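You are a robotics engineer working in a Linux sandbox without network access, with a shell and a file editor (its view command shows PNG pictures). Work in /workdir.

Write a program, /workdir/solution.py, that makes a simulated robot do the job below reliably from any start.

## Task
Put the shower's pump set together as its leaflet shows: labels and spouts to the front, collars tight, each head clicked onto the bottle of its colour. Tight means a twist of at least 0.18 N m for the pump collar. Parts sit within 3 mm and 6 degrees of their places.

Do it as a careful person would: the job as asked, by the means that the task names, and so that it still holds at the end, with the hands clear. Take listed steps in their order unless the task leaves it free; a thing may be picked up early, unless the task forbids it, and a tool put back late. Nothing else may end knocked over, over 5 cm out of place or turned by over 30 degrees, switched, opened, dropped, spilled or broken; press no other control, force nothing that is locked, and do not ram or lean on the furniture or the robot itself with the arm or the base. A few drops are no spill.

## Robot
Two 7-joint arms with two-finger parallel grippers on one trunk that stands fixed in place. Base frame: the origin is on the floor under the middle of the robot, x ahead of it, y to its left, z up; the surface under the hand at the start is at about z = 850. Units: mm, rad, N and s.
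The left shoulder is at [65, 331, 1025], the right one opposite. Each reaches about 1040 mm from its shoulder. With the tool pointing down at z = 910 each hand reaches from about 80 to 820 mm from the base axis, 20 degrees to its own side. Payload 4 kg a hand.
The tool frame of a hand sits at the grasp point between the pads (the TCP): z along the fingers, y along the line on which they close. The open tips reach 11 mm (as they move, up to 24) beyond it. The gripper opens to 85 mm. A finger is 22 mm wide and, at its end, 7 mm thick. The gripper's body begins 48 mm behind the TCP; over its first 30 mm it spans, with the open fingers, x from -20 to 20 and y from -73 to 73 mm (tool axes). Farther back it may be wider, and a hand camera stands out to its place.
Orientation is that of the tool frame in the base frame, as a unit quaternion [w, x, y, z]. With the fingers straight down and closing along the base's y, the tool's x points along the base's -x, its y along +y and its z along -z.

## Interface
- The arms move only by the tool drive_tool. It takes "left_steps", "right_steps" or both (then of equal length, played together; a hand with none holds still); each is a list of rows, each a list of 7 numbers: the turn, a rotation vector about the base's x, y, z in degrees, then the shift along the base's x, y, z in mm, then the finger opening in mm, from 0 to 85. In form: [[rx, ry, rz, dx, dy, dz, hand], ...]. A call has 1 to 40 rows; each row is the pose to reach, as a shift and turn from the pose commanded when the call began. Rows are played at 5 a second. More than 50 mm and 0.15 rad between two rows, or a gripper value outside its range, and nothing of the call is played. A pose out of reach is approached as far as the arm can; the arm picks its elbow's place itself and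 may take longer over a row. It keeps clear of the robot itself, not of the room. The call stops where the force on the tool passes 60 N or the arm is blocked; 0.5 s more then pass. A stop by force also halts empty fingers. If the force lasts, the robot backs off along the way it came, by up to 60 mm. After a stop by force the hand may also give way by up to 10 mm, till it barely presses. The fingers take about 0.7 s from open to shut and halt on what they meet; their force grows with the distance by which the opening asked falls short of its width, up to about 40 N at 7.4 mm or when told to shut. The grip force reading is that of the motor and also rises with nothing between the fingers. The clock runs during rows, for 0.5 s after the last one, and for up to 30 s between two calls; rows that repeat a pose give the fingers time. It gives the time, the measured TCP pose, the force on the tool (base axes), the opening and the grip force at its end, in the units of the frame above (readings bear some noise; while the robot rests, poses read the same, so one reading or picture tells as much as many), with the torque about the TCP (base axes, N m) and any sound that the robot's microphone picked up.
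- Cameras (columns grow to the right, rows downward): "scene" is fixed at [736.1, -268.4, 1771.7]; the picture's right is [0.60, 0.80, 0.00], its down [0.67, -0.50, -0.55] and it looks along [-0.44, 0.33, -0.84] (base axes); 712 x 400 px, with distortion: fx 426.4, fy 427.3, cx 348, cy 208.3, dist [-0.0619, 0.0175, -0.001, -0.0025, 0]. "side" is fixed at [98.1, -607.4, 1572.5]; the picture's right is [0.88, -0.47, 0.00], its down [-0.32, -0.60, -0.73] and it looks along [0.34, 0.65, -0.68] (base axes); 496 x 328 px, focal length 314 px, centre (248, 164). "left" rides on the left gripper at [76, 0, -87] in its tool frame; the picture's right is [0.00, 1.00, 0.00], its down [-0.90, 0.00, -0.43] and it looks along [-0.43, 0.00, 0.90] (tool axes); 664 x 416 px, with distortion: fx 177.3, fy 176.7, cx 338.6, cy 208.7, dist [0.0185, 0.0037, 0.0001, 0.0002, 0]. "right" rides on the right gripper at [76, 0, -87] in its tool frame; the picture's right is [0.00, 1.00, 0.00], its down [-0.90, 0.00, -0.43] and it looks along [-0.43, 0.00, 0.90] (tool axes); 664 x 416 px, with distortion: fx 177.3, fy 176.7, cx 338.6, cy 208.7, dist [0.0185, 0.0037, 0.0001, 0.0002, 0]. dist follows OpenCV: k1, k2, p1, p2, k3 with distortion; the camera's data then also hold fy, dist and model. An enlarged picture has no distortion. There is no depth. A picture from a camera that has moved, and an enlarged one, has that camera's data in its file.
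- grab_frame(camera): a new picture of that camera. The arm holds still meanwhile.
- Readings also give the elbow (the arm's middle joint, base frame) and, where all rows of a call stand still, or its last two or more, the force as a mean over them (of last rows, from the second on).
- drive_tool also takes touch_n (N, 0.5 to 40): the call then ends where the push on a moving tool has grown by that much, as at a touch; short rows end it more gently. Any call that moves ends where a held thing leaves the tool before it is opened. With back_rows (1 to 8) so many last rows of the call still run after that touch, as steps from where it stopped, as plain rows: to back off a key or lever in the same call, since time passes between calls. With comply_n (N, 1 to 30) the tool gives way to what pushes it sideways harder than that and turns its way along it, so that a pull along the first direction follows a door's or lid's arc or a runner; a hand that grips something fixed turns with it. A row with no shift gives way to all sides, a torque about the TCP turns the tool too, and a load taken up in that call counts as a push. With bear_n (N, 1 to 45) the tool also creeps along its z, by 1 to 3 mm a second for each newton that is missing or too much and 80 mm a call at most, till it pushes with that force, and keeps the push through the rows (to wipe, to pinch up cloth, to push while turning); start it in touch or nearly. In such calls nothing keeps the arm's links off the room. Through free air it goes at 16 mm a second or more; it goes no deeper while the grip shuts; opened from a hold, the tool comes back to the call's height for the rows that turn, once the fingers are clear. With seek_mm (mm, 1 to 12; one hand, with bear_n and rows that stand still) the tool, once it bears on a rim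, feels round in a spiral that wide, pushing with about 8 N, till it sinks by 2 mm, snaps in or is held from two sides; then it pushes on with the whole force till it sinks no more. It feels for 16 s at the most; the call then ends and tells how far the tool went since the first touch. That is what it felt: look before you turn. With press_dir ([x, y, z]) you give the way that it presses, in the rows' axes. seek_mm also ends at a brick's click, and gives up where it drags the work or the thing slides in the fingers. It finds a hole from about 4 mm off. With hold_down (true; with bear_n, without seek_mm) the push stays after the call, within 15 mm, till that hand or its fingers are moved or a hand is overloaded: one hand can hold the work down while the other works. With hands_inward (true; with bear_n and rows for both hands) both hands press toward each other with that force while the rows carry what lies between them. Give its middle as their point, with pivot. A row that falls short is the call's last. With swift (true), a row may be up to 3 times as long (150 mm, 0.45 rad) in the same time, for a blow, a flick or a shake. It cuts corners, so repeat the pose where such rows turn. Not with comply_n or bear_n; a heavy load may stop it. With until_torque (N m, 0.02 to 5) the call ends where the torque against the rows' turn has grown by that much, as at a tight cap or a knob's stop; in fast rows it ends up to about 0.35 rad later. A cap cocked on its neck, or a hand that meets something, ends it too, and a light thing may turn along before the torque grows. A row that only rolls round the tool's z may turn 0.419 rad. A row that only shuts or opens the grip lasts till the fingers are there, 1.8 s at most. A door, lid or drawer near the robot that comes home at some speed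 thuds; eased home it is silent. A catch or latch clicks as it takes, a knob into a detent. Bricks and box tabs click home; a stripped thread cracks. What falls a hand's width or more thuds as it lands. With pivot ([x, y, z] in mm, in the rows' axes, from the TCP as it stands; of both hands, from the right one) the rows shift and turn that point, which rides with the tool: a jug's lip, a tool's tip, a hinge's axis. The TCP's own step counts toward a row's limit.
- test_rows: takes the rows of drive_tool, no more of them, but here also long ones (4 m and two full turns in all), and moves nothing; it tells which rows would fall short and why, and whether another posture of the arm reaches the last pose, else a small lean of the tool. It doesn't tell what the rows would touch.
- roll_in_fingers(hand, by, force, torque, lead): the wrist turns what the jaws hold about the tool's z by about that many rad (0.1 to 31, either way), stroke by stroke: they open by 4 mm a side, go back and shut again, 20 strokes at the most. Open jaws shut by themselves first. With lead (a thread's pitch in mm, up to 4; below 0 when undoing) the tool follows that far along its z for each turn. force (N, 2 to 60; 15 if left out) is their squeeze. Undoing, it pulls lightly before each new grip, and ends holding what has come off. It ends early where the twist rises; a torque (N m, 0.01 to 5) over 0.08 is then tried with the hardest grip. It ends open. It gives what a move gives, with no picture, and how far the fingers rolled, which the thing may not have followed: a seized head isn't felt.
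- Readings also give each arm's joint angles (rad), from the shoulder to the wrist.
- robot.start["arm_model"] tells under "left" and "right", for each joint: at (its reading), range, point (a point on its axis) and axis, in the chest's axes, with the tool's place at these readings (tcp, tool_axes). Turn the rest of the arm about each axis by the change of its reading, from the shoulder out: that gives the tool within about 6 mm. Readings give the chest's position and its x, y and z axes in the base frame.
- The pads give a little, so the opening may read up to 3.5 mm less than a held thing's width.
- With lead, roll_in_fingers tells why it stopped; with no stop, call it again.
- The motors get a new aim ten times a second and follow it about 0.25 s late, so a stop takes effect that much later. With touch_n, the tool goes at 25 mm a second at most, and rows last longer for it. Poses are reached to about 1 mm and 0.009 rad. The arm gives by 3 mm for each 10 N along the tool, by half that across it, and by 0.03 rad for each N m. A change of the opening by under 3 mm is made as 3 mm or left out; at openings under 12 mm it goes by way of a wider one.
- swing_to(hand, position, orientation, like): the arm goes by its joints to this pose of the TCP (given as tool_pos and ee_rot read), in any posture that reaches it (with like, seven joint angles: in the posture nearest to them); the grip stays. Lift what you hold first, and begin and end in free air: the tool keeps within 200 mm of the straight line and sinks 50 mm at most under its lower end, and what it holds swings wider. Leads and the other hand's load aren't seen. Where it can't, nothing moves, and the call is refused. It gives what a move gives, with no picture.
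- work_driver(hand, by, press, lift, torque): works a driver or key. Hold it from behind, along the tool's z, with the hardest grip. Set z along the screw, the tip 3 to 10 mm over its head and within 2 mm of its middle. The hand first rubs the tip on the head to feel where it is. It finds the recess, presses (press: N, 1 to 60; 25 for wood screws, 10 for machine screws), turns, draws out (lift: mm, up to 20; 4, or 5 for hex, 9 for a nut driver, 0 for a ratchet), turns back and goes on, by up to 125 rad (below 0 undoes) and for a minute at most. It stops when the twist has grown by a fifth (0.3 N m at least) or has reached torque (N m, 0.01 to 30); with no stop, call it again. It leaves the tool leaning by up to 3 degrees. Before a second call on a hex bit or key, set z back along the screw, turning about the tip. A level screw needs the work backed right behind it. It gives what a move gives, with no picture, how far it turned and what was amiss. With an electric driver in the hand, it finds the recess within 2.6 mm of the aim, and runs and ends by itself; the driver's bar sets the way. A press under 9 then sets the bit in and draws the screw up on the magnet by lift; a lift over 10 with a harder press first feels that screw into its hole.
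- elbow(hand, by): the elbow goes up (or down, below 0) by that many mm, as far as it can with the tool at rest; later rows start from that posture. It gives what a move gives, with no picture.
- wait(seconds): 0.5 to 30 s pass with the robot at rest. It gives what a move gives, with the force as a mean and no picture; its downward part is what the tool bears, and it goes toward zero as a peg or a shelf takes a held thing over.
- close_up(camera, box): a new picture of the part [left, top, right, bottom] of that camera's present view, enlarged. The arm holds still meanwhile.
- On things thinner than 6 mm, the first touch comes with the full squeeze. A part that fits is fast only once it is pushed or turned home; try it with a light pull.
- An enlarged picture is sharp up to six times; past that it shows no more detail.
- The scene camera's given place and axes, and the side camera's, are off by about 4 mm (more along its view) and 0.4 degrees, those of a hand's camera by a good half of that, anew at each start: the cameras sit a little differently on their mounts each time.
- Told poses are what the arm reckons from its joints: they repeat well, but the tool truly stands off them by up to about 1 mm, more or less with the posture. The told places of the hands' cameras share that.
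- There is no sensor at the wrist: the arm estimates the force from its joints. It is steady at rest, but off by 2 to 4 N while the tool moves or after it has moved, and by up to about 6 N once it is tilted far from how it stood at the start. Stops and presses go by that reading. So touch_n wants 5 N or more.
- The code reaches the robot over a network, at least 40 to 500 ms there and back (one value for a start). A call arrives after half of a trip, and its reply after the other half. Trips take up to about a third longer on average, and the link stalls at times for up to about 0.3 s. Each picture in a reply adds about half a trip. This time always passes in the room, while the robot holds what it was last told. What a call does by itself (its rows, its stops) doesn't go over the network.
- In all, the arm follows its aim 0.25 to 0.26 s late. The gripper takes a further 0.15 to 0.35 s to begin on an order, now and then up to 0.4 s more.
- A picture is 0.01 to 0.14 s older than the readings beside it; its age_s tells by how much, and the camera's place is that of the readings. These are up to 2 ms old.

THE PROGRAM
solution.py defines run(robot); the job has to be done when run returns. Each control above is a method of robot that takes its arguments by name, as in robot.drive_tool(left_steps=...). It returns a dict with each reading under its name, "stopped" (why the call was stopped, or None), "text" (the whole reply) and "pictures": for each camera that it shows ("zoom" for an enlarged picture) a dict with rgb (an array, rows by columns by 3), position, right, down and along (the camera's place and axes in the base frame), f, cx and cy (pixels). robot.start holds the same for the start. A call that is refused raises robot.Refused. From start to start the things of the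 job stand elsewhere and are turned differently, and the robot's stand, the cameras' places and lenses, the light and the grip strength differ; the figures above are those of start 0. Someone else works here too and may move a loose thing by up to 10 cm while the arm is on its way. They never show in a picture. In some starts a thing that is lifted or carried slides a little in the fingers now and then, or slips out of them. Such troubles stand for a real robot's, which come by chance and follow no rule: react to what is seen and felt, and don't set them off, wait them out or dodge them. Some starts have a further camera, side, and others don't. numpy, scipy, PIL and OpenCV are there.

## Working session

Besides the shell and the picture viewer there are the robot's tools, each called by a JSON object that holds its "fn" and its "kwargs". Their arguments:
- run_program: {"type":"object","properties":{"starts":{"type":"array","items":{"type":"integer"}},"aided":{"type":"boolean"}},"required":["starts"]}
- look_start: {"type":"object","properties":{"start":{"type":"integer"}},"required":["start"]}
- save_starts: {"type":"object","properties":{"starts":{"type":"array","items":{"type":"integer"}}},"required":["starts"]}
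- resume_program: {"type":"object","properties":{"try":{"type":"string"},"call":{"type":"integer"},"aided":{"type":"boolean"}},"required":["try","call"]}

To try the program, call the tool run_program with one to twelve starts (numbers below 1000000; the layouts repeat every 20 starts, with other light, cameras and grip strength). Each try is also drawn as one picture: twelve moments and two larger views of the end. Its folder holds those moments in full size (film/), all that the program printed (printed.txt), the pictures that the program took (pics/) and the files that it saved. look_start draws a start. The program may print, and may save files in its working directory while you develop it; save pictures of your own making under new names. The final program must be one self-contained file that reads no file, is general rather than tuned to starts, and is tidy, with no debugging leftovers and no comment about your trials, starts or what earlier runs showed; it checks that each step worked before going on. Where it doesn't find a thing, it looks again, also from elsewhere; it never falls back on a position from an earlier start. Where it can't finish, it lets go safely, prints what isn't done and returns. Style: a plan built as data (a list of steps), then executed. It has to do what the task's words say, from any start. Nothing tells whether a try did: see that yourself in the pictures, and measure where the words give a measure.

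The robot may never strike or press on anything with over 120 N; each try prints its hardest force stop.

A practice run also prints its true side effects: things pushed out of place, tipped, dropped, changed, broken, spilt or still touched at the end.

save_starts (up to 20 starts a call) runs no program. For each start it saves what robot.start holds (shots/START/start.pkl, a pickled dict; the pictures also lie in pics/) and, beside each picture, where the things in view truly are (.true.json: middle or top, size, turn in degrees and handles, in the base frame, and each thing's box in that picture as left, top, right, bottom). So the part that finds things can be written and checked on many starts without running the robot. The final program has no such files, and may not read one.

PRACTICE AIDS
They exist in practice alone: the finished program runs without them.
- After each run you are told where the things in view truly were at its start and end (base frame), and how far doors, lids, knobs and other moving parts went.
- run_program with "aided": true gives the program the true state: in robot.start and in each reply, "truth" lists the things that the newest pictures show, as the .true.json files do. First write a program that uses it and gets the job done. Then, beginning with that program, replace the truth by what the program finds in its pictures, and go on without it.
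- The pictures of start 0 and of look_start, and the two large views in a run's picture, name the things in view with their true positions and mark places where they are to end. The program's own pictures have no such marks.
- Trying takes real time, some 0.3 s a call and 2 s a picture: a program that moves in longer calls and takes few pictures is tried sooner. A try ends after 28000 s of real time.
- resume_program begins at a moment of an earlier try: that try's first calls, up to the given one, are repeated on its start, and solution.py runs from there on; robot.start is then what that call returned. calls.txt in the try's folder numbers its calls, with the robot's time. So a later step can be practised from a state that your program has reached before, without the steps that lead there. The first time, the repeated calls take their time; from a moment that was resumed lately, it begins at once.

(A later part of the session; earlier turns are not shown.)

```bash
cd /workdir; cat src/35_things.py src/40_arm.py
```

```text
# ---------------------------------------------------------------------------
# The things on the bench, and what is known of them.
# ---------------------------------------------------------------------------

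LEDGES = (3, 16, 42, 116)


class Trouble(Exception):
    """Something did not work out; the step is looked at anew and tried again."""


@dataclass(eq=False)
class Thing:
    """A thing, the marks (tint, weight, points) that it is known by, and its pose while that is known."""

    name: str
    shape: Shape
    marks: list
    yaws: range = range(1)
    pose: np.ndarray = None
    home: np.ndarray = None
    last_seen: np.ndarray = None
    fumbles: list = field(default_factory=list)
    misses: list = field(default_factory=list)

    def lose(self, pose):
        self.pose, self.last_seen = None, carry(pose, self.shape.middle)

    def doubt(self, place):
        """How much less a sighting counts at a place that has been examined in vain before."""
        return 0.1 * sum(norm(place - miss) < 12 for miss in self.misses)

    @property
    def kind(self):
        return self.name.split()[-1]

    @property
    def tints(self):
        return {tint for tint, weight, _ in self.marks if weight > 0}

    @property
    def round(self):
        return len(self.yaws) == 1

    @property
    def middle(self):
        return carry(self.pose, self.shape.middle)

    @property
    def height(self):
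        return 2 * self.shape.middle[2]


def hoops(*heights_and_radii, x=0.0, y=0.0):
    return np.vstack([ring(z, r, x, y, 8.0)[:, :3] for z, r in heights_and_radii])


def border(x, y, z, half_x, half_y):
    return rectangle(x, y, z, half_x, half_y, 16.0)[:, :3]


def plain(tint, inside, outside, contrast=0.6):
    return [(tint, 1.0, inside), (tint, -contrast, outside)]


def new_caddy():
    plate = np.vstack([border(0, 0, 16, 113, 53), grid(span(-100, 100, 20), (-48, -18), [16])])
    floors = np.vstack([border(x, y, 16, 8, 8) for x, y in POCKETS.values()])
    rims = [border(x, y, 42, 30, 30) for x, y in POCKETS.values()]
    rims += [hoops((42, 8), x=x, y=y) for x, y in (FUNNEL_SOCKET, BRUSH_SOCKET)]
    weighted = [(0.6, plate), (0.4, floors), (-0.6, np.vstack(rims)), (-0.5, border(0, 0, 8, 132, 72))]
    return Thing("caddy", CADDY, [("black", *mark) for mark in weighted], range(0, 360, 5))


def new_tray(shape):
    inside = np.vstack([border(0, 0, 5, 117, 122), border(0, 0, 5, 70, 70)])
    return Thing("tray", shape, plain("grey", inside, border(0, 0, 0, 133, 138), 1.0), range(-21, 22, 3))


def new_leaflet():
    inside = grid([0], span(-200, 200, 20), (8, 16))
    outside = np.vstack([grid([0], span(-200, 200, 50), [-12]), grid([0], (-224, 224), (6, 12, 18, 24))])
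    marks = plain("paper", carry(LEAFLET_LEAN, inside), carry(LEAFLET_LEAN, outside), 1.0)
    return Thing("leaflet", LEAFLET, marks, range(-21, 22, 3))


def new_bottle(colour):
    marks = plain(colour, grid((-22, 22), (-22, 22), (8, 80, 96)), grid((-31, 0, 31), (-31, 0, 31), [96]))
    return Thing(f"{colour} bottle", BOTTLE, marks, range(0, 90, 6))


def new_barrel():
    marks = plain("white", hoops((110, 9.5), (108, 10), (80, 7)), hoops((110, 17)))
    return Thing("barrel", BARREL, marks + [("purple", -1.0, hoops((40, 2), (54, 2)))])


def new_spring():
    return Thing("spring", SPRING, plain("wire", hoops((3, 5), (12, 5), (21, 5)), hoops((3, 11), (21, 11))))


def new_piston():
    inside, outside = hoops((4, 4.5), (16, 2), (28, 2), (42, 2.5)), hoops((4, 10), (42, 8))
    return Thing("piston", PISTON, plain("red", inside, outside))


def new_collar():
    inside = hoops((2, 14), (14, 14), (18, 9), (20, 2))
    return Thing("collar", COLLAR, plain("black", inside, hoops((14, 21), (14, 25))))


def new_head(colour):
    tint = "amber" if colour == "orange" else colour
    body = plain(tint, hoops((16, 8), (16, 4)), hoops((16, 15), (16, 19)))
    spout = plain(tint, grid([0], span(-30, -14, 2), [12]), grid((-7, 7), span(-30, -18, 4), [12]))
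    marks = [(tint, weight / 2, points) for _, weight, points in body + spout]
    return Thing(f"{colour} head", HEAD, marks, range(0, 360, 5))


def new_funnel():
    return Thing("funnel", FUNNEL, plain("yellow", hoops((54, 19), (48, 17), (36, 9)), hoops((54, 26))))


def new_brush():
    bristles = plain("white", hoops((104, 8), (88, 8), (72, 8)), hoops((104, 15)))
    return Thing("brush", BRUSH, bristles + [("purple", 0.5, hoops((40, 3), (54, 3)))])


class Bench:
    """The table's height and all things that have been found on it."""

    def __init__(self):
        self.table = NOMINAL_TABLE
        self.caddy, self.leaflet = new_caddy(), new_leaflet()
        self.trays = {"left": new_tray(TALL_PARTS_TRAY), "right": new_tray(SMALL_PARTS_TRAY)}
        tall = [*map(new_bottle, POCKETS), new_brush(), new_funnel(), *(new_barrel() for _ in POCKETS)]
        small = [*map(new_head, POCKETS), *(new() for new in (new_collar, new_piston, new_spring) for _ in POCKETS)]
        self.kits = {"right": small, "left": tall}
        self.parts = tall + small

    def known(self, *but):
        things = [self.caddy, self.leaflet, *self.trays.values(), *self.parts]
        return [thing for thing in things if thing.pose is not None and thing not in but]

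    def untouched(self):
        return [part for part in self.parts if part.pose is not None and part.pose is part.home]

    def bodies(self, *but):
        return [(thing.shape, thing.pose) for thing in self.known(*but)]

    def floor(self, point):
        """The height of the table, the tray or the caddy under the point."""
        for base, height in [(self.caddy, CADDY_FLOOR), *((tray, TRAY_FLOOR) for tray in self.trays.values())]:
            if base.pose is not None and all(abs(carry(inv(base.pose), point)[:2]) < base.shape.half[:2]):
                return self.table + height
        return self.table

    def top(self):
        """The height of the tallest part, or of one that may stand somewhere unseen."""
        tops = [carry(part.pose, part.shape.skin)[:, 2].max() for part in self.known() if part in self.parts]
        return max([self.table + 120, *tops])

    def find_fixture(self, thing, views, low, high, riders=()):
        """Finds the caddy, a tray or the leaflet within a rectangle; riders are pairs of a part and its pose on it."""
        rests = [shift(z=self.table) @ turn(z=yaw) for yaw in thing.yaws]
        marks, fits = list(thing.marks), []
        for part, place in riders[: len(POCKETS)]:
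            marks += [(tint, weight / 2, carry(place, points)) for tint, weight, points in part.marks]
        for _, pose in tint_peaks(views, marks, rests, low, high, 4.0, 8):
            others = [(part.shape, pose @ place) for part, place in riders]
            fits.append(align(views, thing.shape, pose, 15, (3, 3, 0, 0, 0, 2), others, (8, 5, 3)))
            if fits[-1][1] > 0.6:
                break
        pose, share = max(fits, key=lambda found: found[1])
        print("fixture", thing.name, fmt(pose), round(share, 2), len(fits))  # DEV
        if share < 0.3:
            raise Trouble(f"the {thing.name} was not found")
        thing.pose = pose

    def standing(self, thing, views, area, count):
        """Pairs of a support and a pose at which the views show such a thing standing, the clearest first."""
        rests = [shift(z=self.table + 3) @ turn(z=yaw) for yaw in thing.yaws]
        spread, found = (1, 1, 0.1, 0.3, 0.3, 0 if thing.round else 5), []
        for score, pose in tint_peaks(views, thing.marks, rests, *area, 2.0, count):
            if score > 0.25:
                pose[2, 3] = self.floor(pose[:3, 3])
                pose, share = align(views, thing.shape, pose, 4, spread)
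                found.append((score * share, share, pose))
        return [sighting[1:] for sighting in sorted(found, key=lambda sighting: -sighting[0])]

    def evidence(self, thing, view, centre):
        """For each pixel, whether it speaks for the thing (1), against it (-1) or shows something else (0)."""

        def disc(width):
            return cv2.getStructuringElement(cv2.MORPH_ELLIPSE, 2 * [int(width * view.scale(centre)) | 1])

        tinted = np.max([view.tint(tint) for tint in thing.tints], 0)
        if thing.kind in ("spring", "brush"):
            tinted = cv2.morphologyEx(tinted, cv2.MORPH_CLOSE, disc(9))
        wide = cv2.morphologyEx(tinted, cv2.MORPH_OPEN, np.ones_like(disc(4 * np.median(thing.shape.half))))
        weights = (2 * tinted - 1) * (wide < 0.5)
        for other in self.known(thing, self.caddy, *self.trays.values()):
            covered = view.silhouette(other.shape, other.pose) > 0
            alike = other is self.leaflet or tinted[covered].sum() > 0.4 * covered.sum()
            weights[covered] = 0 if alike else weights[covered].clip(0)
        return weights * (1 - view.silhouette(view.hand, view.tool))

    def fallen(self, thing, views, evidence, area):
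        """Pairs of a support and a pose at which the views show such a thing, whichever way up and on whatever."""
        shape, others, firsts, further = thing.shape, self.bodies(thing), [], []
        for lean in (0, 90, 180) if thing.round else (0, 90, 180, 270):
            rest = shift(z=-carry(turn(y=lean), shape.skin)[:, 2].min()) @ turn(y=lean)
            yaws = range(0, 360, 360 if thing.round and lean != 90 else 12)
            rests = [shift(z=self.table + ledge) @ turn(z=yaw) @ rest for ledge in LEDGES for yaw in yaws]
            marks = plain("own", *shape.footprint(rest), 0.4)
            marks = [(tint, weight, carry(inv(rest), points)) for tint, weight, points in marks]
            peaks = tint_peaks(views, marks, rests, *area, 3.0, 3, {"own": evidence})
            firsts, further = firsts + peaks[:1], further + peaks[1:]
        level, free = (2, 2, 0, 0, 0, 4), (2, 2, 2, 4, 4, 4)
        for _, rough in firsts + sorted(further, key=lambda peak: -peak[0])[:3]:
            filled = fill_silhouettes(views, evidence, shape, rough)
            flipped = fill_silhouettes(views, evidence, shape, upended(shape, filled))
            flat = shift(z=self.floor(rough[:3, 3]) - carry(rough, shape.skin)[:, 2].min()) @ rough
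            starts = [(flat, level), (upended(shape, flat), level), (rough, free)]
            for start, spread in [*starts, (filled, free), (flipped, free)]:
                pose, share = align(views, shape, start, 3 + shape.reach / 10, spread, others, (8, 6, 4, 3))
                skin = carry(pose, shape.skin)
                height = skin[:, 2].min() - self.floor(skin[skin[:, 2].argmin()])
                share -= 0.04 * (spread == free)
                if abs(height) < 3:
                    yield share, shift(z=-height) @ pose
                elif height > 0 and abs(self.gaps(skin, thing).min()) < 5:
                    yield share, pose

    def is_free(self, thing, pose, *but):
        middle = carry(pose, [thing.shape.middle])
        return all(other.shape.gap(other.pose, middle, 5)[0] > 3 for other in self.known(thing, *but) if other in self.parts)

    def find_parts(self, things, views, area):
        """Looks for things that are alike and stand upright."""
        missing = list(things)
        for share, pose in self.standing(things[0], views, area, len(things) + 3):
            if missing and share > 0.42 and self.is_free(missing[0], pose):
                missing[0].pose = missing[0].home = pose
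                missing.pop(0)

    def sightings(self, thing, views, centre, reach):
        """Pairs of a merit and a pose at which the views show a thing that may lie any way, the best first."""
        area, found = (centre[:2] - reach, centre[:2] + reach), []
        evidence = [self.evidence(thing, view, centre) for view in views]
        loose = [part for part in self.untouched() if not part.tints & thing.tints]
        for share, pose in [*self.standing(thing, views, area, 6), *self.fallen(thing, views, evidence, area)]:
            if thing.kind == "spring" and lean_of(pose) > 90:
                pose = upended(thing.shape, pose)
            if self.is_free(thing, pose, *loose):
                skin = carry(pose, thing.shape.skin)
                sunk = max(0, -2 - self.gaps(skin, thing, *loose).min())
                framed = sum(view.frames(view.project(skin)).mean() for view in views)
                merit = share + 0.5 * np.divide(*coverage(views, evidence, thing.shape, pose)) - sunk / 20
                found.append((merit * min(1.0, framed / 1.5), pose))
        return sorted(found, key=lambda sighting: -sighting[0])

    def note_found(self, thing, pose):
        """Takes the pose as the thing's; a part that stood in that place has been knocked away."""
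        for part in self.untouched():
            if part.shape.gap(part.pose, carry(pose, thing.shape.skin), 3).min() < -2:
                part.lose(part.pose)
        thing.pose = pose

    def find_label(self, bottle, views):
        """Turns the bottle's pose so that its front is the side that shows the label, if one does."""
        label, scores = grid(span(-18, 18, 4), [-26.2], span(35, 67, 4)), np.zeros(4)
        poses = [bottle.pose @ turn(z=90 * side) for side in range(4)]
        for view in views:
            white = view.tint("white")
            for side, pose in enumerate(poses):
                points = carry(pose, label)
                shown = view.frames(view.project(points)) & (unit(points - view.eye) @ pose[:3, 1] > 0.12)
                for shape, place in [(view.hand, view.tool), *self.bodies(bottle)]:
                    shown[shown] = ~shape.hides(place, points[shown], view.eye, 1.5)
                share = sample(white, view.project(points[shown])).sum() / max(shown.sum(), 0.6 * len(label))
                scores[side] = max(scores[side], share)
        bottle.pose = poses[scores.argmax()]
        print("label", bottle.name, scores)  # DEV
        return scores.max() > max(0.5, np.sort(scores)[-2] + 0.3)

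    def crowding(self, part, point):
        """The share of the floor round the point that things other than the part take up; what is near counts most."""
        patch = hoops(*((0, radius) for radius in span(5, part.shape.reach + 50, 4)))
        taken = self.gaps(patch + (*point[:2], self.floor(point) + 3), part) < 2
        return np.average(taken, weights=norm(patch, axis=1) ** -1.5)

    def gaps(self, points, *but, limit=6.0):
        """How near each point comes to the table or to any known thing, up to a limit."""
        low, high = points.min(0) - limit, points.max(0) + limit
        near = [t for t in self.known(*but) if norm(t.middle - np.clip(t.middle, low, high)) < t.shape.reach]
        over_table = np.minimum(points[:, 2] - self.table, limit)
        return np.min([over_table, *(thing.shape.gap(thing.pose, points, limit) for thing in near)], 0)

# ---------------------------------------------------------------------------
# The arms.
# ---------------------------------------------------------------------------

FINGERS_DOWN = turn(x=180)


def tool_pose(position, azimuth, tilt=(0, 0, 0)):
    """Fingers down with the camera toward the azimuth, then tilted by a turn vector."""
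    return shift(*position) @ turn(*tilt) @ turn(z=azimuth) @ FINGERS_DOWN


def azimuth_and_tilt(pose):
    tilt = turn_onto(-UP, pose[:3, 2])
    return heading((tilt.T @ pose)[:3, 0]), turn_vector(tilt)


class Arm:
    """One arm with its camera. It keeps the commanded pose, to which all rows refer."""

    def __init__(self, robot, side, readings):
        self.robot, self.side, self.readings = robot, side, readings
        self.sign = 1 if side == "left" else -1
        model = readings["arm_model"][side]
        joints = np.array([*model["point"][1::2], model["tcp"]])
        self.shoulder = joints[0] + readings["chest position"]
        self.links = norm(np.diff(joints, axis=0), axis=1)
        self.aim = self.pose
        self.grip = min(85.0, self.opening)
        self.heard = ""
        self.camera = Camera(inv(self.pose) @ picture_pose(readings["pictures"][side]))

    def read(self, name):
        return np.array(self.readings[f"{self.side}_{name}"], float)

    @property
    def pose(self):
        pose = shift(*self.read("tool_pos"))
        pose[:3, :3] = Rotation.from_quat(np.roll(self.read("ee_rot"), -1)).as_matrix()
        return pose

    @property
    def opening(self):
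        return float(self.read("opening"))

    def call(self, control, **arguments):
        try:
            reply = getattr(self.robot, control)(**arguments)
        except self.robot.Refused as refusal:
            raise Trouble(f"{control} was refused: {refusal}") from refusal
        self.readings.update(reply)
        self.heard += str(reply.get("heard") or "")
        return reply

    def wrist(self, pose):
        """From the shoulder to the wrist at that pose."""
        return carry(pose, -self.links[2] * UP) - self.shoulder

    def forearm(self, pose):
        """The forearm's direction in the tool frame at that pose, with the elbow up."""
        (upper, fore, _), wrist = self.links, self.wrist(pose)
        way, along = unit(wrist), min(upper, (upper**2 - fore**2 + wrist @ wrist) / (2 * norm(wrist)))
        elbow = way * along + unit(UP - way * way[2]) * np.sqrt(upper**2 - along**2)
        return unit(wrist - elbow) @ pose[:3, :3]

    def wrist_turn(self, pose):
        """About how far the last joint is from the middle of its range at that pose."""
        return heading(self.forearm(pose))

    def reaches(self, pose):
        """Whether the arm gets to the pose clear of the trunk, and with its joints well within range."""
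        if pose[0, 3] < 140 or not 265 < norm(self.wrist(pose)) < sum(self.links[:2]) - 15:
            return False
        return angle_between(self.forearm(pose), UP) < 112 and abs(self.wrist_turn(pose)) < 135

    def eased(self, pose, foot=(0, 0, 0)):
        """The pose, leaned about a point of the tool frame as far as it takes to be in reach."""
        axis = unit(np.cross(pose[:3, 3] - self.shoulder, UP))
        leaned = (nudged(pose, (0, 0, 0, *(lean * axis)), foot) for lean in around(45, 3))
        return next(filter(self.reaches, leaned), pose)

    def play(self, poses, **options):
        rows = [[*turn_vector(pose @ inv(self.aim)), *(pose - self.aim)[:3, 3], self.grip] for pose in poses]
        reply = self.call("drive_tool", **{f"{self.side}_steps": np.array(rows).tolist()}, **options)
        self.aim = self.pose if reply["stopped"] else poses[-1]
        return reply

    def way_to(self, goal, step):
        """Poses along a straight line, turning the way round that the last joint allows."""
        (start, tilt), (end, end_tilt) = azimuth_and_tilt(self.aim), azimuth_and_tilt(goal)

        def way(by):
            first, last = np.r_[self.aim[:3, 3], start, tilt], np.r_[goal[:3, 3], start + by, end_tilt]
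            count = int(max(norm((last - first)[:3]) / step, (abs(by) + norm(end_tilt - tilt)) / 8)) + 1
            return [tool_pose(p[:3], p[3], p[4:]) for p in np.linspace(first, last, count + 1)[1:]]

        now, by = -self.sign * np.degrees(self.read("joint angles")[6]), wrap(end - start)
        then = np.unwrap([now, *map(self.wrist_turn, way(by))], period=360)[-1]
        return way(by + wrap(then) - then)

    def move(self, goal, step=35.0, grip=None):
        """Goes to the goal through free air."""
        if grip is not None:
            self.grip = float(grip)
        for _ in range(2):
            poses = self.way_to(goal, step) + [goal]
            for chunk in np.array_split(poses, (len(poses) + 20) // 21):
                if stopped := self.play(chunk)["stopped"]:
                    raise Trouble(f"the {self.side} arm was stopped: {stopped}")
            error = np.r_[(self.pose - goal)[:3, 3], turn_vector(self.pose @ inv(goal))]
            if norm(error[:3]) < 2.5 and norm(error[3:]) < 2:
                self.aim = nudged(goal, 0.3 * error)
                return
            self.aim = self.pose
        raise Trouble(f"the {self.side} arm fell short of its goal")

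    def feel(self, goal, force, step=1.5):
        """Goes slowly toward the goal until it meets that force; gives how far it stays short."""
        way = (goal - self.aim)[:3, 3]
        reply = self.play(self.way_to(goal, max(step, norm(way) / 37)) + [goal], touch_n=force)
        if "left the tool" in str(reply["stopped"]):
            raise Trouble(f"the {self.side} hand has lost what it held")
        return (goal - self.pose)[:3, 3] @ unit(way)

    def approach(self, goal):
        """Goes on to a goal near things; a first touch may be a false one, a second is not."""
        if all(self.feel(goal, 8, step) > 2 for step in (5, 2)):
            raise Trouble(f"the {self.side} hand met something on its way")

    def bear_down(self):
        """From a touch, presses down a little harder than any push fit needs, and eases off again."""
        self.play([self.aim] * 20, bear_n=45)
        self.play([shift(z=height) @ self.aim for height in (-2, -4, -4, -4, *range(0, 51, 5))])
        self.aim = self.pose

    def step(self, way, step=10.0):
        self.move(shift(*way) @ self.aim, step)

    def home_in(self, goal, point):
        """Comes down onto the goal in small steps until a point of the tool frame is in line.

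        Gives the shift by which the aim has to lie off the goal for that.
        """
        if norm((goal - self.aim)[:2, 3]) > 2 or norm(turn_vector(goal @ inv(self.aim))) > 2:
            self.move(shift(z=3) @ goal, 5)
        bias = np.zeros(3)
        for count, height in enumerate((1.5, 0, 1.5, 0, 1.5, 0)):
            self.play([shift(*(bias + UP * height)) @ goal])
            error = (carry(self.pose, point) - carry(goal, point)) * (1, 1, 0)
            if count and norm(error) < 0.3 + 0.03 * count:
                break
            bias -= 0.5 * error
        print("homed", count, error, bias)  # DEV
        return shift(*bias)

    def over(self, pose, height, foot):
        return self.eased(shift(z=max(0.0, height - carry(pose, foot)[2])) @ pose, foot)

    def climb(self, height, foot=(0, 0, 0)):
        """Goes up until the foot, a point of the tool frame, is at that height or above it."""
        if carry(self.aim, foot)[2] < height - 5:
            self.move(self.over(self.aim, height, foot), 25.0)

    def travel(self, goal, height, grip=None, foot=(0, 0, 0)):
        """Goes up to the height, across, and down to the goal."""
        wound = abs(self.read("joint angles")[0] - self.easy_joints(self.aim)[0]) > 0.9
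        height += 60 * wound
        over = self.over(goal, height, foot)
        self.climb(height, foot)
        if wound:
            self.swing(over)
        self.move(over, grip=grip)
        if not np.allclose(over, goal):
            self.move(goal, 25.0)

    def easy_joints(self, pose):
        """Roughly the joint angles for that pose with the elbow straight up."""
        joints = self.read("joint angles") * (0, 0, 0, 1, 0, 1, 0)
        joints[[0, 6]] = -self.sign * np.radians([heading(self.wrist(pose)), self.wrist_turn(pose)])
        return joints

    def swing(self, goal):
        """Goes there by the joints, which unwinds a shoulder that has turned against the upper arm."""
        with contextlib.suppress(Trouble):
            self.call(
                "swing_to",
                hand=self.side,
                position=goal[:3, 3].tolist(),
                orientation=np.roll(Rotation.from_matrix(goal[:3, :3]).as_quat(), 1).tolist(),
                like=self.easy_joints(goal).tolist(),
            )
            self.aim = self.pose

    def set_grip(self, opening):
        self.grip = float(opening)
        self.play([self.aim] * 3)

    def look(self, point, width):
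        """A close-up of the point that is at least that wide there, as far as the lens allows."""
        lens = self.robot.start["pictures"][self.side]
        size = np.array(lens["rgb"].shape[1::-1], float)
        seen = carry(inv(self.pose @ self.camera.mount), point)
        depth = max(seen[2], 20.0)
        half = size / 2 / np.clip(size[0] * depth / (lens["f"] * width), 1.3, 6.0)
        middle = np.clip(seen[:2] / depth * lens["f"] + (lens["cx"], lens["cy"]), half, size - half)
        box = [int(round(edge)) for edge in (*(middle - half), *(middle + half))]
        picture = self.call("close_up", camera=self.side, box=box)["pictures"]["zoom"]
        tool = picture_pose(picture) @ inv(self.camera.told)
        tool[:3, 3] = self.read("tool_pos")
        return View(picture, self.camera, tool, self.opening)
```

```bash
cd /workdir; cat src/50_survey.py src/55_hands.py
```

```text
# ---------------------------------------------------------------------------
# Looking over the bench.
# ---------------------------------------------------------------------------

HIGH = NOMINAL_TABLE + 300
MOST_LEAN = 40.0
SEARCH_RANGE = np.array([200, 280])


def retry(what, attempts):
    """Makes one attempt after the other until one works."""
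    for attempt in attempts:
        try:
            return attempt()
        except Trouble as trouble:
            print(f"Could not yet {what}: {trouble}.")
    raise Trouble(f"Could not {what}")


class Scout:
    """Moves the hand cameras about to find things."""

    def __init__(self, arms, bench):
        self.arms, self.bench = arms, bench

    def other(self, arm):
        return self.arms["right" if arm.side == "left" else "left"]

    def take_turn(self, arm, *places):
        """Takes the other arm to its own side, clear of this one and of the places, to watch the caddy."""
        other, (x, y) = self.other(arm), self.bench.caddy.pose[:2, 3]
        out = max(other.sign * y + 320, *(other.sign * place[1] + 240 for place in (arm.aim[:3, 3], *places)))
        post = other.eased(tool_pose((x - 50, other.sign * out, self.bench.table + 230), 0, (arm.sign * 40, 0, 0)))
        if norm(other.aim - post) > 20:
            other.travel(post, self.bench.table + 230)

    def overview(self, x):
        for arm in self.arms.values():
            arm.climb(HIGH)
        for arm in sorted(self.arms.values(), key=lambda arm: arm.sign * arm.aim[1, 3]):
            arm.move(tool_pose((x, arm.sign * 220, HIGH + 50), 0), grip=85)
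        views = []
        for arm in self.arms.values():
            views += [arm.look((x + 20, arm.sign * y, NOMINAL_TABLE), 760) for y in (60, 380)]
            balance(arm.camera, views[-2:], grid(span(x - 140, x + 100, 10), span(-550, 550, 10), [NOMINAL_TABLE]))
        return views

    def calibrate(self, arm):
        """Looks at the caddy and the fingers from three sides; gives the table's height."""
        caddy = self.bench.caddy
        natural = heading(caddy.middle - arm.shoulder)
        views, finger_views = [], []
        for azimuth, height in ((-110, 210), (110, 210), (0, 280)):
            goal = tool_pose((*caddy.middle[:2], NOMINAL_TABLE + height), natural + azimuth)
            arm.travel(arm.eased(goal), NOMINAL_TABLE + 210, grip=40)
            views.append(arm.look(caddy.middle, 420))
            finger_views.append(arm.look(carry(arm.pose, (0, 0, 16)), 88))
        pose, share, finger_share = calibrate(arm.camera, finger_views, views, CADDY, caddy.pose)
        print("calibrated", arm.side, pose[:3, 3], share, finger_share, arm.camera.mount[:3, 3])  # DEV
        if min(share, finger_share) < 0.7:
            raise Trouble(f"the {arm.side} camera could not be measured against the caddy")
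        caddy.pose = pose
        return pose[2, 3]

    def find_fixtures(self, x):
        bench, views = self.bench, self.overview(x)
        bench.find_fixture(bench.caddy, views, (220, -350), (700, 350))
        heights, views_ahead = [], []
        for arm in self.arms.values():
            self.take_turn(arm)
            heights.append(self.calibrate(arm))
            ahead = bench.caddy.middle + (250, 0, 0)
            self.view_from(arm, bench.caddy.middle + (90, arm.sign * 100, 400), ahead)
            views_ahead.append(arm.look(ahead, 1500))
        bench.table = bench.caddy.pose[2, 3] = np.mean(heights)
        for arm, height in zip(self.arms.values(), heights):
            arm.camera.mount = shift(z=height - bench.table) @ arm.camera.mount
        x, y = bench.caddy.pose[:2, 3]
        bench.find_fixture(bench.trays["left"], views, (220, y + 100), (700, y + 600))
        bench.find_fixture(bench.trays["right"], views, (220, y - 600), (700, y - 100))
        back = max(tray.pose[0, 3] for tray in bench.trays.values()) + 135
        bench.find_fixture(bench.leaflet, views_ahead, (back, y - 400), (back + 250, y + 400))
        dbg("leaflet", [(view, LEAFLET, bench.leaflet.pose) for view in views_ahead])  # DEV

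    def view_from(self, arm, eye, point):
        """Takes the camera to the eye's place, or as near as it gets, and has it face the point."""
        home = np.array([arm.shoulder[0] + 400, arm.shoulder[1], eye[2]])
        for place in np.linspace(eye, home, 20):
            lean = np.clip(np.degrees(np.arctan2(point[0] - place[0], place[2] - point[2])) + 4, -12, 25)
            pose = tool_pose((0, 0, 0), 0, (0, -lean, 0))
            pose = shift(*(place - (pose @ arm.camera.mount)[:3, 3])) @ pose
            if arm.reaches(pose):
                break
        self.take_turn(arm, pose[:3, 3])
        with contextlib.suppress(Trouble):
            arm.travel(pose, self.bench.table + 220, grip=85)

    def scan(self, arm, centre, tall, beyond=1):
        """Pictures of the table round the centre from three places, two of them beyond it (1) or before it (-1)."""
        height, width = (380, 480) if tall else (310, 340)
        centre, views = np.array([*centre[:2], self.bench.table]), []
        for x, y in ((0.3, -0.33), (-0.08, 0), (0.3, 0.33))[:: arm.sign]:
            self.view_from(arm, centre + (beyond * x * width, y * width, height), centre)
            views += [arm.look(centre + (dx, 0.6 * y * width, 20), width) for dx in (-80, 90)]
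        return views

    def survey(self):
        """Finds the caddy, the trays and the leaflet, and then the parts on and round the trays."""
        bench = self.bench
        retry("look over the bench", [functools.partial(self.find_fixtures, x) for x in (400, 470, 340, 420)])
        for side, parts in bench.kits.items():
            centre = bench.trays[side].middle
            views = self.scan(self.arms[side], centre, side == "left")
            area = centre[:2] - SEARCH_RANGE, centre[:2] + SEARCH_RANGE
            for name in dict.fromkeys(part.name for part in parts):
                bench.find_parts([part for part in parts if part.name == name], views, area)
            for part in parts:
                self.find_front(self.arms[side], part, views)

    def nearest_arm(self, point):
        return self.arms["left" if point[1] > self.bench.caddy.pose[1, 3] else "right"]

    def examine(self, part, place):
        """Looks closely for the part at a place, from above and from sides on which nothing hides it."""
        bench, arm, views = self.bench, self.nearest_arm(place), []
        above = np.array([*place[:2], max(bench.table + 310, place[2] + 250)])
        eyes = [above + 120 * turn(z=angle)[:3, 0] for angle in range(0, 360, 30)]
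        eyes = [eye for eye in eyes if not any(shape.hides(pose, place[None], eye) for shape, pose in bench.bodies())]
        for eye in [above, *eyes[:: 1 + len(eyes) // 4]]:
            self.view_from(arm, eye, place)
            views.append(arm.look(place, 4 * part.shape.reach))
        checkpoint(arm.robot, self, part, place, len(views), name="ex")  # DEV
        for merit, pose in bench.sightings(part, views, place, part.shape.reach + 15)[:1]:
            print("EXAM", part.name, fmt(pose), round(merit, 2))  # DEV
            if merit > 0.7:
                bench.note_found(part, pose)
        self.find_front(arm, part, views)

    def search(self, part):
        """Looks for a part where it was last seen, then all over the bench."""
        bench = self.bench
        tall = part in bench.kits["left"]
        own, far = (bench.trays[side].middle for side in ("left", "right")[:: 1 if tall else -1])
        likely = [centre for centre in (part.last_seen, bench.caddy.middle) if centre is not None]
        scans = list(itertools.product(likely, (1, -1)))
        scans.insert(len(likely) - 1, (own + (-70, 0, 0), 1))
        for centre, beyond in [*scans, (own + (0, np.sign(own[1] - far[1]) * 150, 0), 1), (far, 1)]:
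            views = self.scan(self.nearest_arm(centre), centre, tall, beyond)
            checkpoint(self.arms["left"].robot, self, part, centre, name="se")  # DEV
            sightings = bench.sightings(part, views, centre, SEARCH_RANGE)
            places = [(merit, carry(pose, part.shape.middle)) for merit, pose in sightings]
            for _ in range(2):
                merit, place = max(places, key=lambda seen: seen[0] - part.doubt(seen[1]), default=(0, centre))
                if merit - part.doubt(place) < 0.5:
                    break
                print("SEEN", part.name, place, round(merit, 2))  # DEV
                self.examine(part, place)
                if part.pose is not None:
                    print("FOUND", part.name, fmt(part.pose))  # DEV
                    return
                part.misses.append(place)
                places = [seen for seen in places if norm(seen[1] - place) > 20]
        raise Trouble(f"the {part.name} was not found")

    def find_front(self, arm, part, views):
        """Finds a standing bottle's label, looking at its sides if need be; without one it is not found."""
        if part.kind != "bottle" or part.pose is None or lean_of(part.pose) > MOST_LEAN:
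            return
        if self.bench.find_label(part, views):
            return
        centre = part.pose[:3, 3]
        sides = [(part.pose @ turn(z=angle))[:3, 0] for angle in range(0, 360, 90)]
        for outward in sorted(sides, key=lambda side: side[0]):
            self.view_from(arm, centre + 150 * outward + 330 * UP, centre)
            if self.bench.find_label(part, [arm.look(part.middle, 200)]):
                return
        part.lose(part.pose)

    def follow_caddy(self, parts):
        """Finds the caddy anew, and with it the parts that sit in it."""
        caddy, centre = self.bench.caddy, self.bench.caddy.middle
        riders = [(part, inv(caddy.pose) @ part.pose) for part in parts]
        views = self.scan(self.nearest_arm(centre), centre, True)
        self.bench.find_fixture(caddy, views, centre[:2] - 130, centre[:2] + 130, riders)
        for part, place in riders:
            part.pose = caddy.pose @ place


# ---------------------------------------------------------------------------
# Taking parts, passing them from hand to hand, and letting them go.
# ---------------------------------------------------------------------------

FINGER_ROOM = 10.0
HEADROOM = 25.0
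LIFT = 45.0
LEAST_DEPTH = 4.0
CRAMPED = 14.0
HOPELESS = 56.0


@dataclass(frozen=True)
class Grip:
    """A part's width and height where it is held, and how far the tips pass that place.

    The hand may spin about the part's axis, and pitch from its top (0) round to its foot (180).
    An endwise grip shuts along the axis.
    """

    width: float
    height: float
    depth: float
    squeeze: float
    spins: tuple = tuple(range(0, 360, 15))
    pitches: tuple = (0, 15, -15, 30, -30)
    endwise: bool = False

    @property
    def open(self):
        return self.width + FINGER_ROOM

    def tool(self, spin, pitch, short=0.0):
        """The tool's pose in the part's frame."""
        pinch = shift(z=self.height) @ turn(z=spin) @ FINGERS_DOWN @ turn(y=pitch)
        return pinch @ turn(z=90 * self.endwise) @ shift(z=self.depth - short - tip_of(self.width))


NECK_FLATS = tuple(range(0, 360, 36))
TOP_GRIPS = {
    "bottle": Grip(23.8, 108, 7, 4.3, NECK_FLATS),
    "barrel": Grip(24.2, 109.1, 9, 4),
    "spring": Grip(11.8, 17, 7, 3),
    "piston": Grip(8.2, 36, 9, 4),
    "collar": Grip(31.8, 9, 6, 5),
    "head": Grip(22, 10, 7, 6, (-120, -105, -90, -75, -60, 60, 75, 90, 105, 120)),
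    "funnel": Grip(40.7, 51, 7, 4),
    "brush": Grip(20.2, 95, 10, 4),
}
ANY_PITCH = tuple(range(45, 316, 15))
LOW_GRIPS = {
    "bottle": [Grip(51.7, height, 8, 5, (0, 90, 180, 270), ANY_PITCH) for height in (45, 65, 25)],
    "barrel": [Grip(18, height, 6, 4, pitches=ANY_PITCH) for height in (80, 70)],
    "spring": [Grip(11.8, -3.5, 4.5, 3, pitches=(90, 270))],
    "piston": [Grip(12.1, height, 4.5, 4, pitches=ANY_PITCH) for height in (5, 11, -1)],
    "collar": [Grip(31.8, 6, 5, 5, pitches=ANY_PITCH)],
    "head": [Grip(22, 3, 4, 5, pitches=(180,)), Grip(22, -5, 8, 5, pitches=(90, 270))],
    "funnel": [Grip(8.4, 12, 5, 4, pitches=ANY_PITCH)],
    "brush": [Grip(11.8, height, 5, 4, pitches=ANY_PITCH) for height in (45, 28)],
}
# Grips that serve only to lift a part out of a cramped place.
SHIFTING_GRIPS = {
    "bottle": [Grip(24.3, 110, 6, 6, pitches=(90, 270))],
    "barrel": [Grip(18, 94, 6, 4, pitches=ANY_PITCH)],
    "spring": [
        *(Grip(11.8, height, 4.5, 3, pitches=ANY_PITCH) for height in (11, 4, 18, 25)),
        *(Grip(21.8, 10.9, depth, 3, pitches=(90, 270), endwise=True) for depth in (4, 1)),
    ],
    "piston": [Grip(44, 22, depth, 4, pitches=(90, 270), endwise=True) for depth in (3.5, 1)],
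    "collar": [Grip(21, 10.5, 12, 5, pitches=(90, 270), endwise=True)],
    "head": [Grip(18, 9, 8, 5, pitches=(90, 270), endwise=True)],
    "funnel": [Grip(41.2, 51, 7, 5, pitches=ANY_PITCH)],
    "brush": [Grip(20.2, 88, 7, 4, pitches=ANY_PITCH)],
}


@dataclass
class Load:
    """A part in a hand, with its pose in the tool frame and the pose from which it was taken."""

    arm: Arm
    part: Thing
    grip: Grip
    hold: np.ndarray
    origin: np.ndarray
    setbacks: int = 0

    @property
    def pose(self):
        return self.arm.pose @ self.hold

    @property
    def by_top(self):
        return self.grip == TOP_GRIPS[self.part.kind]

    def is_held(self):
        return abs(self.arm.opening - self.grip.width) < 2.0 and self.arm.read("finger_force") > 6

    def bring(self, pose, height):
        """Carries the part to that pose, on a way that keeps its foot at the height."""
        foot = self.hold[:3, 3]
        self.arm.travel(self.arm.eased(pose @ inv(self.hold), foot), height, foot=foot)

    def note_turn(self, view):
        """Sets the hold right if the hand's own camera shows that the part has turned about its axis."""
        shape, pinch = self.part.shape, UP * self.grip.height
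        swings = [view.tool @ nudged(self.hold, (0, 0, 0, 0, pitch, 0), pinch) for pitch in around(15, 1.5)]
        trials = [swing @ turn(z=yaw) for swing in swings for yaw in around(20, 2)]
        seen = best_trial([Outline(view, shape, trials[0])], trials, np.zeros((1, 3)), 1.0)
        seen, share = align([view], shape, seen, 3, (2, 2, 0.5, 1, 1, 2))
        yaw = heading((inv(trials[0]) @ seen)[:, 0])
        print("turned", round(yaw, 1), round(share, 2))  # DEV
        if share > 0.6 and abs(yaw) > 0.7:
            swing = min(swings, key=lambda swing: angle_between(swing[:3, 2], seen[:3, 2]))
            self.hold = inv(view.tool) @ swing @ turn(z=yaw)

    def lead_in(self, start):
        """From just over its pocket, dips a corner of the bottle in and lets two walls guide it upright."""

        def pose(corner, aside, drop, tilt):
            x, y = corner
            lean = shift(aside * x, aside * y, -drop) @ turn(-tilt * y, tilt * x)
            return start @ self.hold @ lean @ inv(self.hold)

        corner = max(itertools.product((1, -1), (1, -1)), key=lambda corner: self.arm.reaches(pose(corner, 0, 0, 5)))
        stations = [(0, 0, 0), (-2.5, -4, 5), (-2.5, 1, 5), (2.5, 1, 5), (2.5, 7, 0), (0, 10, 0)]
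        way = np.vstack([np.linspace(a, b, 6)[1:] for a, b in zip(stations, stations[1:])])
        self.arm.play([pose(corner, *station) for station in way], touch_n=10)


class Hands:
    """Chooses grasps, and keeps track of the one part that is held."""

    def __init__(self, scout):
        self.scout, self.bench = scout, scout.bench
        self.load = None

    def cost(self, arm, part, grip, tool):
        """How ill a pose suits the hand: out of reach, short of room, leaning or facing back."""
        if not (arm.reaches(tool) and arm.reaches(shift(z=LIFT) @ tool)):
            return np.inf
        opened, shut = (carry(tool, gripper_shape(opening).skin) for opening in (grip.open, grip.width))
        points = np.vstack([opened, shut[shut[:, 2] < tool[2, 3]], *(opened[k::5] + UP * 15 * k for k in range(1, 5))])
        room = self.bench.gaps(points, part).min()
        azimuth, tilt = azimuth_and_tilt(tool)
        return 6 - room + 20 * np.clip(0.8 - room, 0, 1.5) + norm(tilt) / 20 + abs(azimuth) / 100

    def placing(self, arm, part, grasp, goal):
        """The cost of the best turn of a part about its axis at the goal, and that turn."""
        ahead = -azimuth_and_tilt(goal @ grasp)[0]
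        spins = ahead + np.arange(0, 360, 20) if part.round else [0]
        return min((self.cost(arm, part, TOP_GRIPS[part.kind], goal @ turn(z=spin) @ grasp), spin) for spin in spins)

    def top_grasp(self, arm, part, goal, taking):
        """The cost and the grasp from the top that suits best, both for taking and at the goal."""
        grip, least, best = TOP_GRIPS[part.kind], np.inf, None
        for short, pitch in itertools.product(np.arange(0, grip.depth, 2), grip.pitches):
            placing = None
            for spin in grip.spins if 2.5 * short + 3 < least else ():
                grasp = grip.tool(spin, pitch, short)
                cost = 2.5 * short + taking(grasp)
                if cost < least and (placing is None or not part.round):
                    placing, _ = self.placing(arm, part, grasp, goal)
                if cost < least and cost + placing < least:
                    least, best = cost + placing, grasp
        return least, best

    def grasps(self, arm, part, goal):
        """Ways to take the part as it lies, each as a cost, a grip and the tool's pose in the part's frame."""
        if lean_of(part.pose) < MOST_LEAN:
            grip = TOP_GRIPS[part.kind]
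            cost, grasp = self.top_grasp(arm, part, goal, lambda grasp: self.cost(arm, part, grip, part.pose @ grasp))
            yield cost, grip, grasp
            return
        level = 0 if part.kind == "bottle" else heading(part.pose[2])
        plumb = (lean_of(part.pose) + 7.5) % 15 - 7.5
        for rank, grip in [*enumerate(LOW_GRIPS[part.kind]), *((CRAMPED, grip) for grip in SHIFTING_GRIPS[part.kind])]:
            shorts = np.arange(0, max(0, grip.depth - LEAST_DEPTH) + 0.1, 2)
            for spin, pitch, short in itertools.product(grip.spins, grip.pitches, shorts):
                grasp = grip.tool(level + spin, pitch - plumb * np.cos(np.radians(spin)) * (not grip.endwise), short)
                if lean_of(part.pose @ grasp) < 180 - MOST_LEAN:
                    continue
                if part.shape.gap(inv(grasp), gripper_shape(grip.width + 2).skin, 2).min() < 0.3:
                    continue
                for aside in grid(around(8 * grip.endwise, 4), around(3, 3)):
                    cost = self.cost(arm, part, grip, part.pose @ grasp @ shift(*aside)) + abs(aside) @ (0.2, 0.5)
                    yield cost + rank + short + 8 * part.fumbles.count(grip), grip, grasp @ shift(*aside)

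    def sweeps(self, arm, part):
        """Starts and ends of strokes by which the shut fingers push the part toward free room, the best first."""
        gaps, skin, tips = self.bench.gaps, carry(part.pose, part.shape.skin), gripper_shape(0).skin
        ground, strokes = np.array([*part.middle[:2], skin[:, 2].min()]), []
        heights = np.arange(1.5, 0.75 * np.ptp(skin[:, 2]), 4.3)[:5]
        for angle, length in itertools.product(range(0, 360, 15), (15, 30, 50, 80, 130, 190)):
            way, side = turn(z=angle)[:3, :2].T
            steps = span(0, length + 5, 5)[:, None, None] * way
            if way[0] < -0.1 and ground[0] + length * way[0] < self.bench.trays["left"].middle[0] - 65:
                continue
            if gaps(np.vstack(skin + UP + steps[1:-1]), part).min() < -0.5:
                continue
            cost = 100 * self.bench.crowding(part, ground + length * way) + length * (1.5 - way[0]) / 40
            behind = ground + way * (((skin - ground) @ way).min() - 14) + UP * tip_of(0)
            for height, aside, twist in itertools.product(heights, around(12, 4), (0, 90)):
                if twist or abs(aside) < 10:
                    start = tool_pose(behind + height * UP + aside * side, wrap(2 * (angle + twist)) / 2)
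                    strokes.append((cost + height / 2 + abs(aside) + twist / 20, start, steps))
        for _, start, steps in sorted(strokes, key=lambda stroke: stroke[0]):
            end, hand = shift(*steps[-1, 0]) @ start, carry(start, tips)
            paths = (hand[hand[:, 2] < start[2, 3]], np.vstack(hand + steps))
            if all(gaps(path, part).min() > 1 for path in paths) and arm.reaches(start) and arm.reaches(end):
                yield start, end

    def make_room(self, arm, part):
        """Pushes a part that the fingers cannot get round to a better place, if there is a way."""
        start, end = next(self.sweeps(arm, part), (None, None))
        if start is None:
            return
        print("sweep", fmt(start @ FINGERS_DOWN), (end - start)[:2, 3], now())  # DEV
        part.lose(part.pose)
        part.fumbles.clear()
        self.scout.take_turn(arm, start[:3, 3], end[:3, 3])
        arm.travel(shift(z=40) @ start, self.bench.top() + 2 * HEADROOM, 0)
        arm.approach(start)
        arm.feel(end, 8)
        arm.step(LIFT * UP)
        raise Trouble(f"the {part.name} had to be pushed clear first")

    def shut_on(self, arm, part, grip, pose):
        arm.set_grip(grip.width - grip.squeeze - 3 * (len(part.fumbles) > 2))
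        load = Load(arm, part, grip, inv(arm.pose) @ pose, pose)
        load.hold[1, 3] -= carry(load.hold, UP * grip.height)[1]
        if not load.is_held():
            arm.set_grip(max(grip.open, min(85.0, arm.opening + FINGER_ROOM)))
            raise Trouble(f"the fingers did not get hold of the {part.name}")
        return load

    def take(self, part, goal):
        """Looks at the part once more from close by, and lifts it."""
        scout, bench = self.scout, self.bench
        near, ways = scout.nearest_arm(part.middle), [(np.inf, None, None, None)]
        for arm in (near, scout.other(near)):
            if min(way[0] for way in ways) > CRAMPED:
                ways += [(*way, arm) for way in self.grasps(arm, part, goal)]
        cost, grip, grasp, arm = min(ways, key=lambda way: way[0])
        if lean_of(part.pose) >= MOST_LEAN and cost + 2 * len(part.fumbles) > 2 * CRAMPED:
            self.make_room(near, part)
        try:
            if cost > HOPELESS:
                raise Trouble(f"the fingers cannot get at the {part.name}")
            print("grasp", arm.side, round(cost, 1), grip.height, fmt(grasp @ FINGERS_DOWN))  # DEV
            way = part.pose[:3, 2] if grip == TOP_GRIPS[part.kind] else -(part.pose @ grasp)[:3, 2]
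            scout.take_turn(arm, part.middle)
            hover = shift(*(40 * way)) @ part.pose @ grasp
            arm.travel(arm.eased(shift(z=LIFT) @ hover), bench.top() + 2 * HEADROOM, grip.open)
            arm.approach(hover)
            view = arm.look(part.middle, 2 * part.shape.reach + 50)
            lean = 1.0 if part.kind in ("barrel", "brush") else 0.2
            pose, share = align([view], part.shape, part.pose, 3, (1, 1, 0.1, lean, lean, 2), bench.bodies(part))
            print("PICK", part.name, fmt(pose), "moved", (pose - part.pose)[:3, 3], round(share, 2))  # DEV
            dbg(f"pick {part.name}", [(view, part.shape, pose)])  # DEV
            if share < 0.45:
                raise Trouble(f"the {part.name} is no longer where it was")
            part.fumbles.append(grip)
            arm.approach(pose @ grasp)
            self.load = self.shut_on(arm, part, grip, pose)
        finally:
            part.lose(part.pose)
        if lean_of(pose) < 10 and pose[2, 3] < bench.table + 10:
            part.home = pose
        elif part.home is None:
            part.home = shift(*part.last_seen[:2], bench.floor(part.last_seen))
        arm.step(LIFT * way)
        part.fumbles.clear()

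    def meeting(self, taker, grasp):
        """The part's pose in the air at which both hands reach it most easily."""
        load, options = self.load, []
        for x, lean, spin in itertools.product((430, 370), range(0, 91, 15), range(0, 360, 15)):
            pose = shift(x, 0, self.bench.table + 330) @ turn(x=-taker.sign * lean) @ turn(z=spin)
            pose = pose @ shift(z=-load.grip.height)
            tools = {load.arm: pose @ inv(load.hold), taker: pose @ grasp}
            if all(arm.reaches(tool) and arm.reaches(tool @ shift(z=-100)) for arm, tool in tools.items()):
                strain = [angle_between(tool[:3, 2], np.array([0, -arm.sign, -1])) for arm, tool in tools.items()]
                strain += [arm.wrist_turn(tool) / 5 for arm, tool in tools.items()]
                options.append((norm(strain), pose))
        return min(options, key=lambda option: option[0], default=(np.inf, None))

    def pass_over(self, goal):
        """Lets the other hand take a part by its top, which was out of reach as it lay."""
        load = self.load
        part, giver, taker = load.part, load.arm, self.scout.other(load.arm)
        grip, holding = TOP_GRIPS[part.kind], gripper_shape(load.grip.width)
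        fingers = np.vstack([gripper_shape(opening).skin for opening in (grip.open, grip.width)])

        def taking(grasp):
            room = holding.gap(inv(load.hold), carry(grasp, fingers), 6).min()
            return np.inf if room < 1.5 else 3 * (6 - room) + self.meeting(taker, grasp)[0] / 20

        cost, grasp = self.top_grasp(taker, part, goal, taking)
        if cost == np.inf:
            raise Trouble(f"the {part.name} cannot be passed to the other hand")
        _, pose = self.meeting(taker, grasp)
        print("pass", round(cost, 1), fmt(grasp @ FINGERS_DOWN), fmt(pose), now())  # DEV
        self.scout.take_turn(giver, pose[:3, 3])
        for arm in (giver, taker):
            arm.climb(pose[2, 3])
        giver.move(pose @ inv(load.hold) @ shift(z=-100))
        taker.move(pose @ grasp @ shift(z=-100), grip=grip.open)
        giver.move(pose @ inv(load.hold), 20)
        try:
            dbg("pass", [(arm.look(carry(load.pose, part.shape.middle), 160), part.shape, load.pose) for arm in (giver, taker)])  # DEV
            taker.approach(load.pose @ grasp)
            self.load = self.shut_on(taker, part, grip, load.pose)
            giver.set_grip(load.grip.open)
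        finally:
            empty = self.scout.other(self.load.arm)
            empty.step(-100 * empty.aim[:3, 2])
        taker.step(-60 * taker.aim[:3, 2], 20)
        self.scout.take_turn(taker)

    def let_go(self):
        load, self.load = self.load, None
        load.part.lose(load.pose)
        load.arm.set_grip(load.grip.open)
        load.arm.step(LIFT * UP, 8)

    def put_back(self):
        """Sets the part in the hand down, where it first stood if that can be done, or else on a free spot."""
        if not self.load:
            return
        load, part, bench = self.load, self.load.part, self.bench
        rest = part.home if load.by_top else load.origin
        ground = np.array([*carry(rest, part.shape.middle)[:2], carry(rest, part.shape.skin)[:, 2].min()])
        spots = [carry(tray.pose, grid(around(90, 30), around(90, 30), [TRAY_FLOOR])) for tray in bench.trays.values()]
        places = [(10 + 100 * bench.crowding(part, spot) + norm(spot - ground) / 50, spot) for spot in np.vstack(spots)]
        spins = range(0, 360, 30 if part.round else 90) if load.by_top else [0]
        options = []
        for (cost, spot), spin in itertools.product(places + [(0, ground)] * load.by_top, spins):
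            pose = shift(*(spot - ground)) @ rest @ turn(z=spin)
            options.append((cost + self.cost(load.arm, part, load.grip, pose @ inv(load.hold)), pose))
        _, pose = min(options, key=lambda option: option[0])
        self.scout.take_turn(load.arm, pose[:3, 3])
        load.bring(shift(z=LIFT) @ pose, bench.top() + HEADROOM)
        load.arm.feel(pose @ inv(load.hold), 6)
        self.let_go()

    def withdraw(self):
        """After trouble: notes whether the load is gone, and lifts both hands clear.

        A part that is held low, or has given trouble before, is put back to be taken anew.
        """
        load = self.load
        if load:
            load.setbacks += 1
            load.arm.set_grip(load.arm.grip)
            if load.is_held():
                load.arm.climb(self.bench.top() + HEADROOM, load.hold[:3, 3])
            else:
                load.part.lose(load.pose)
                self.load = None
        for arm in self.scout.arms.values():
            arm.climb(self.bench.top() + 2 * HEADROOM)
        if self.load and (load.setbacks > 1 or not load.by_top):
            self.put_back()
```

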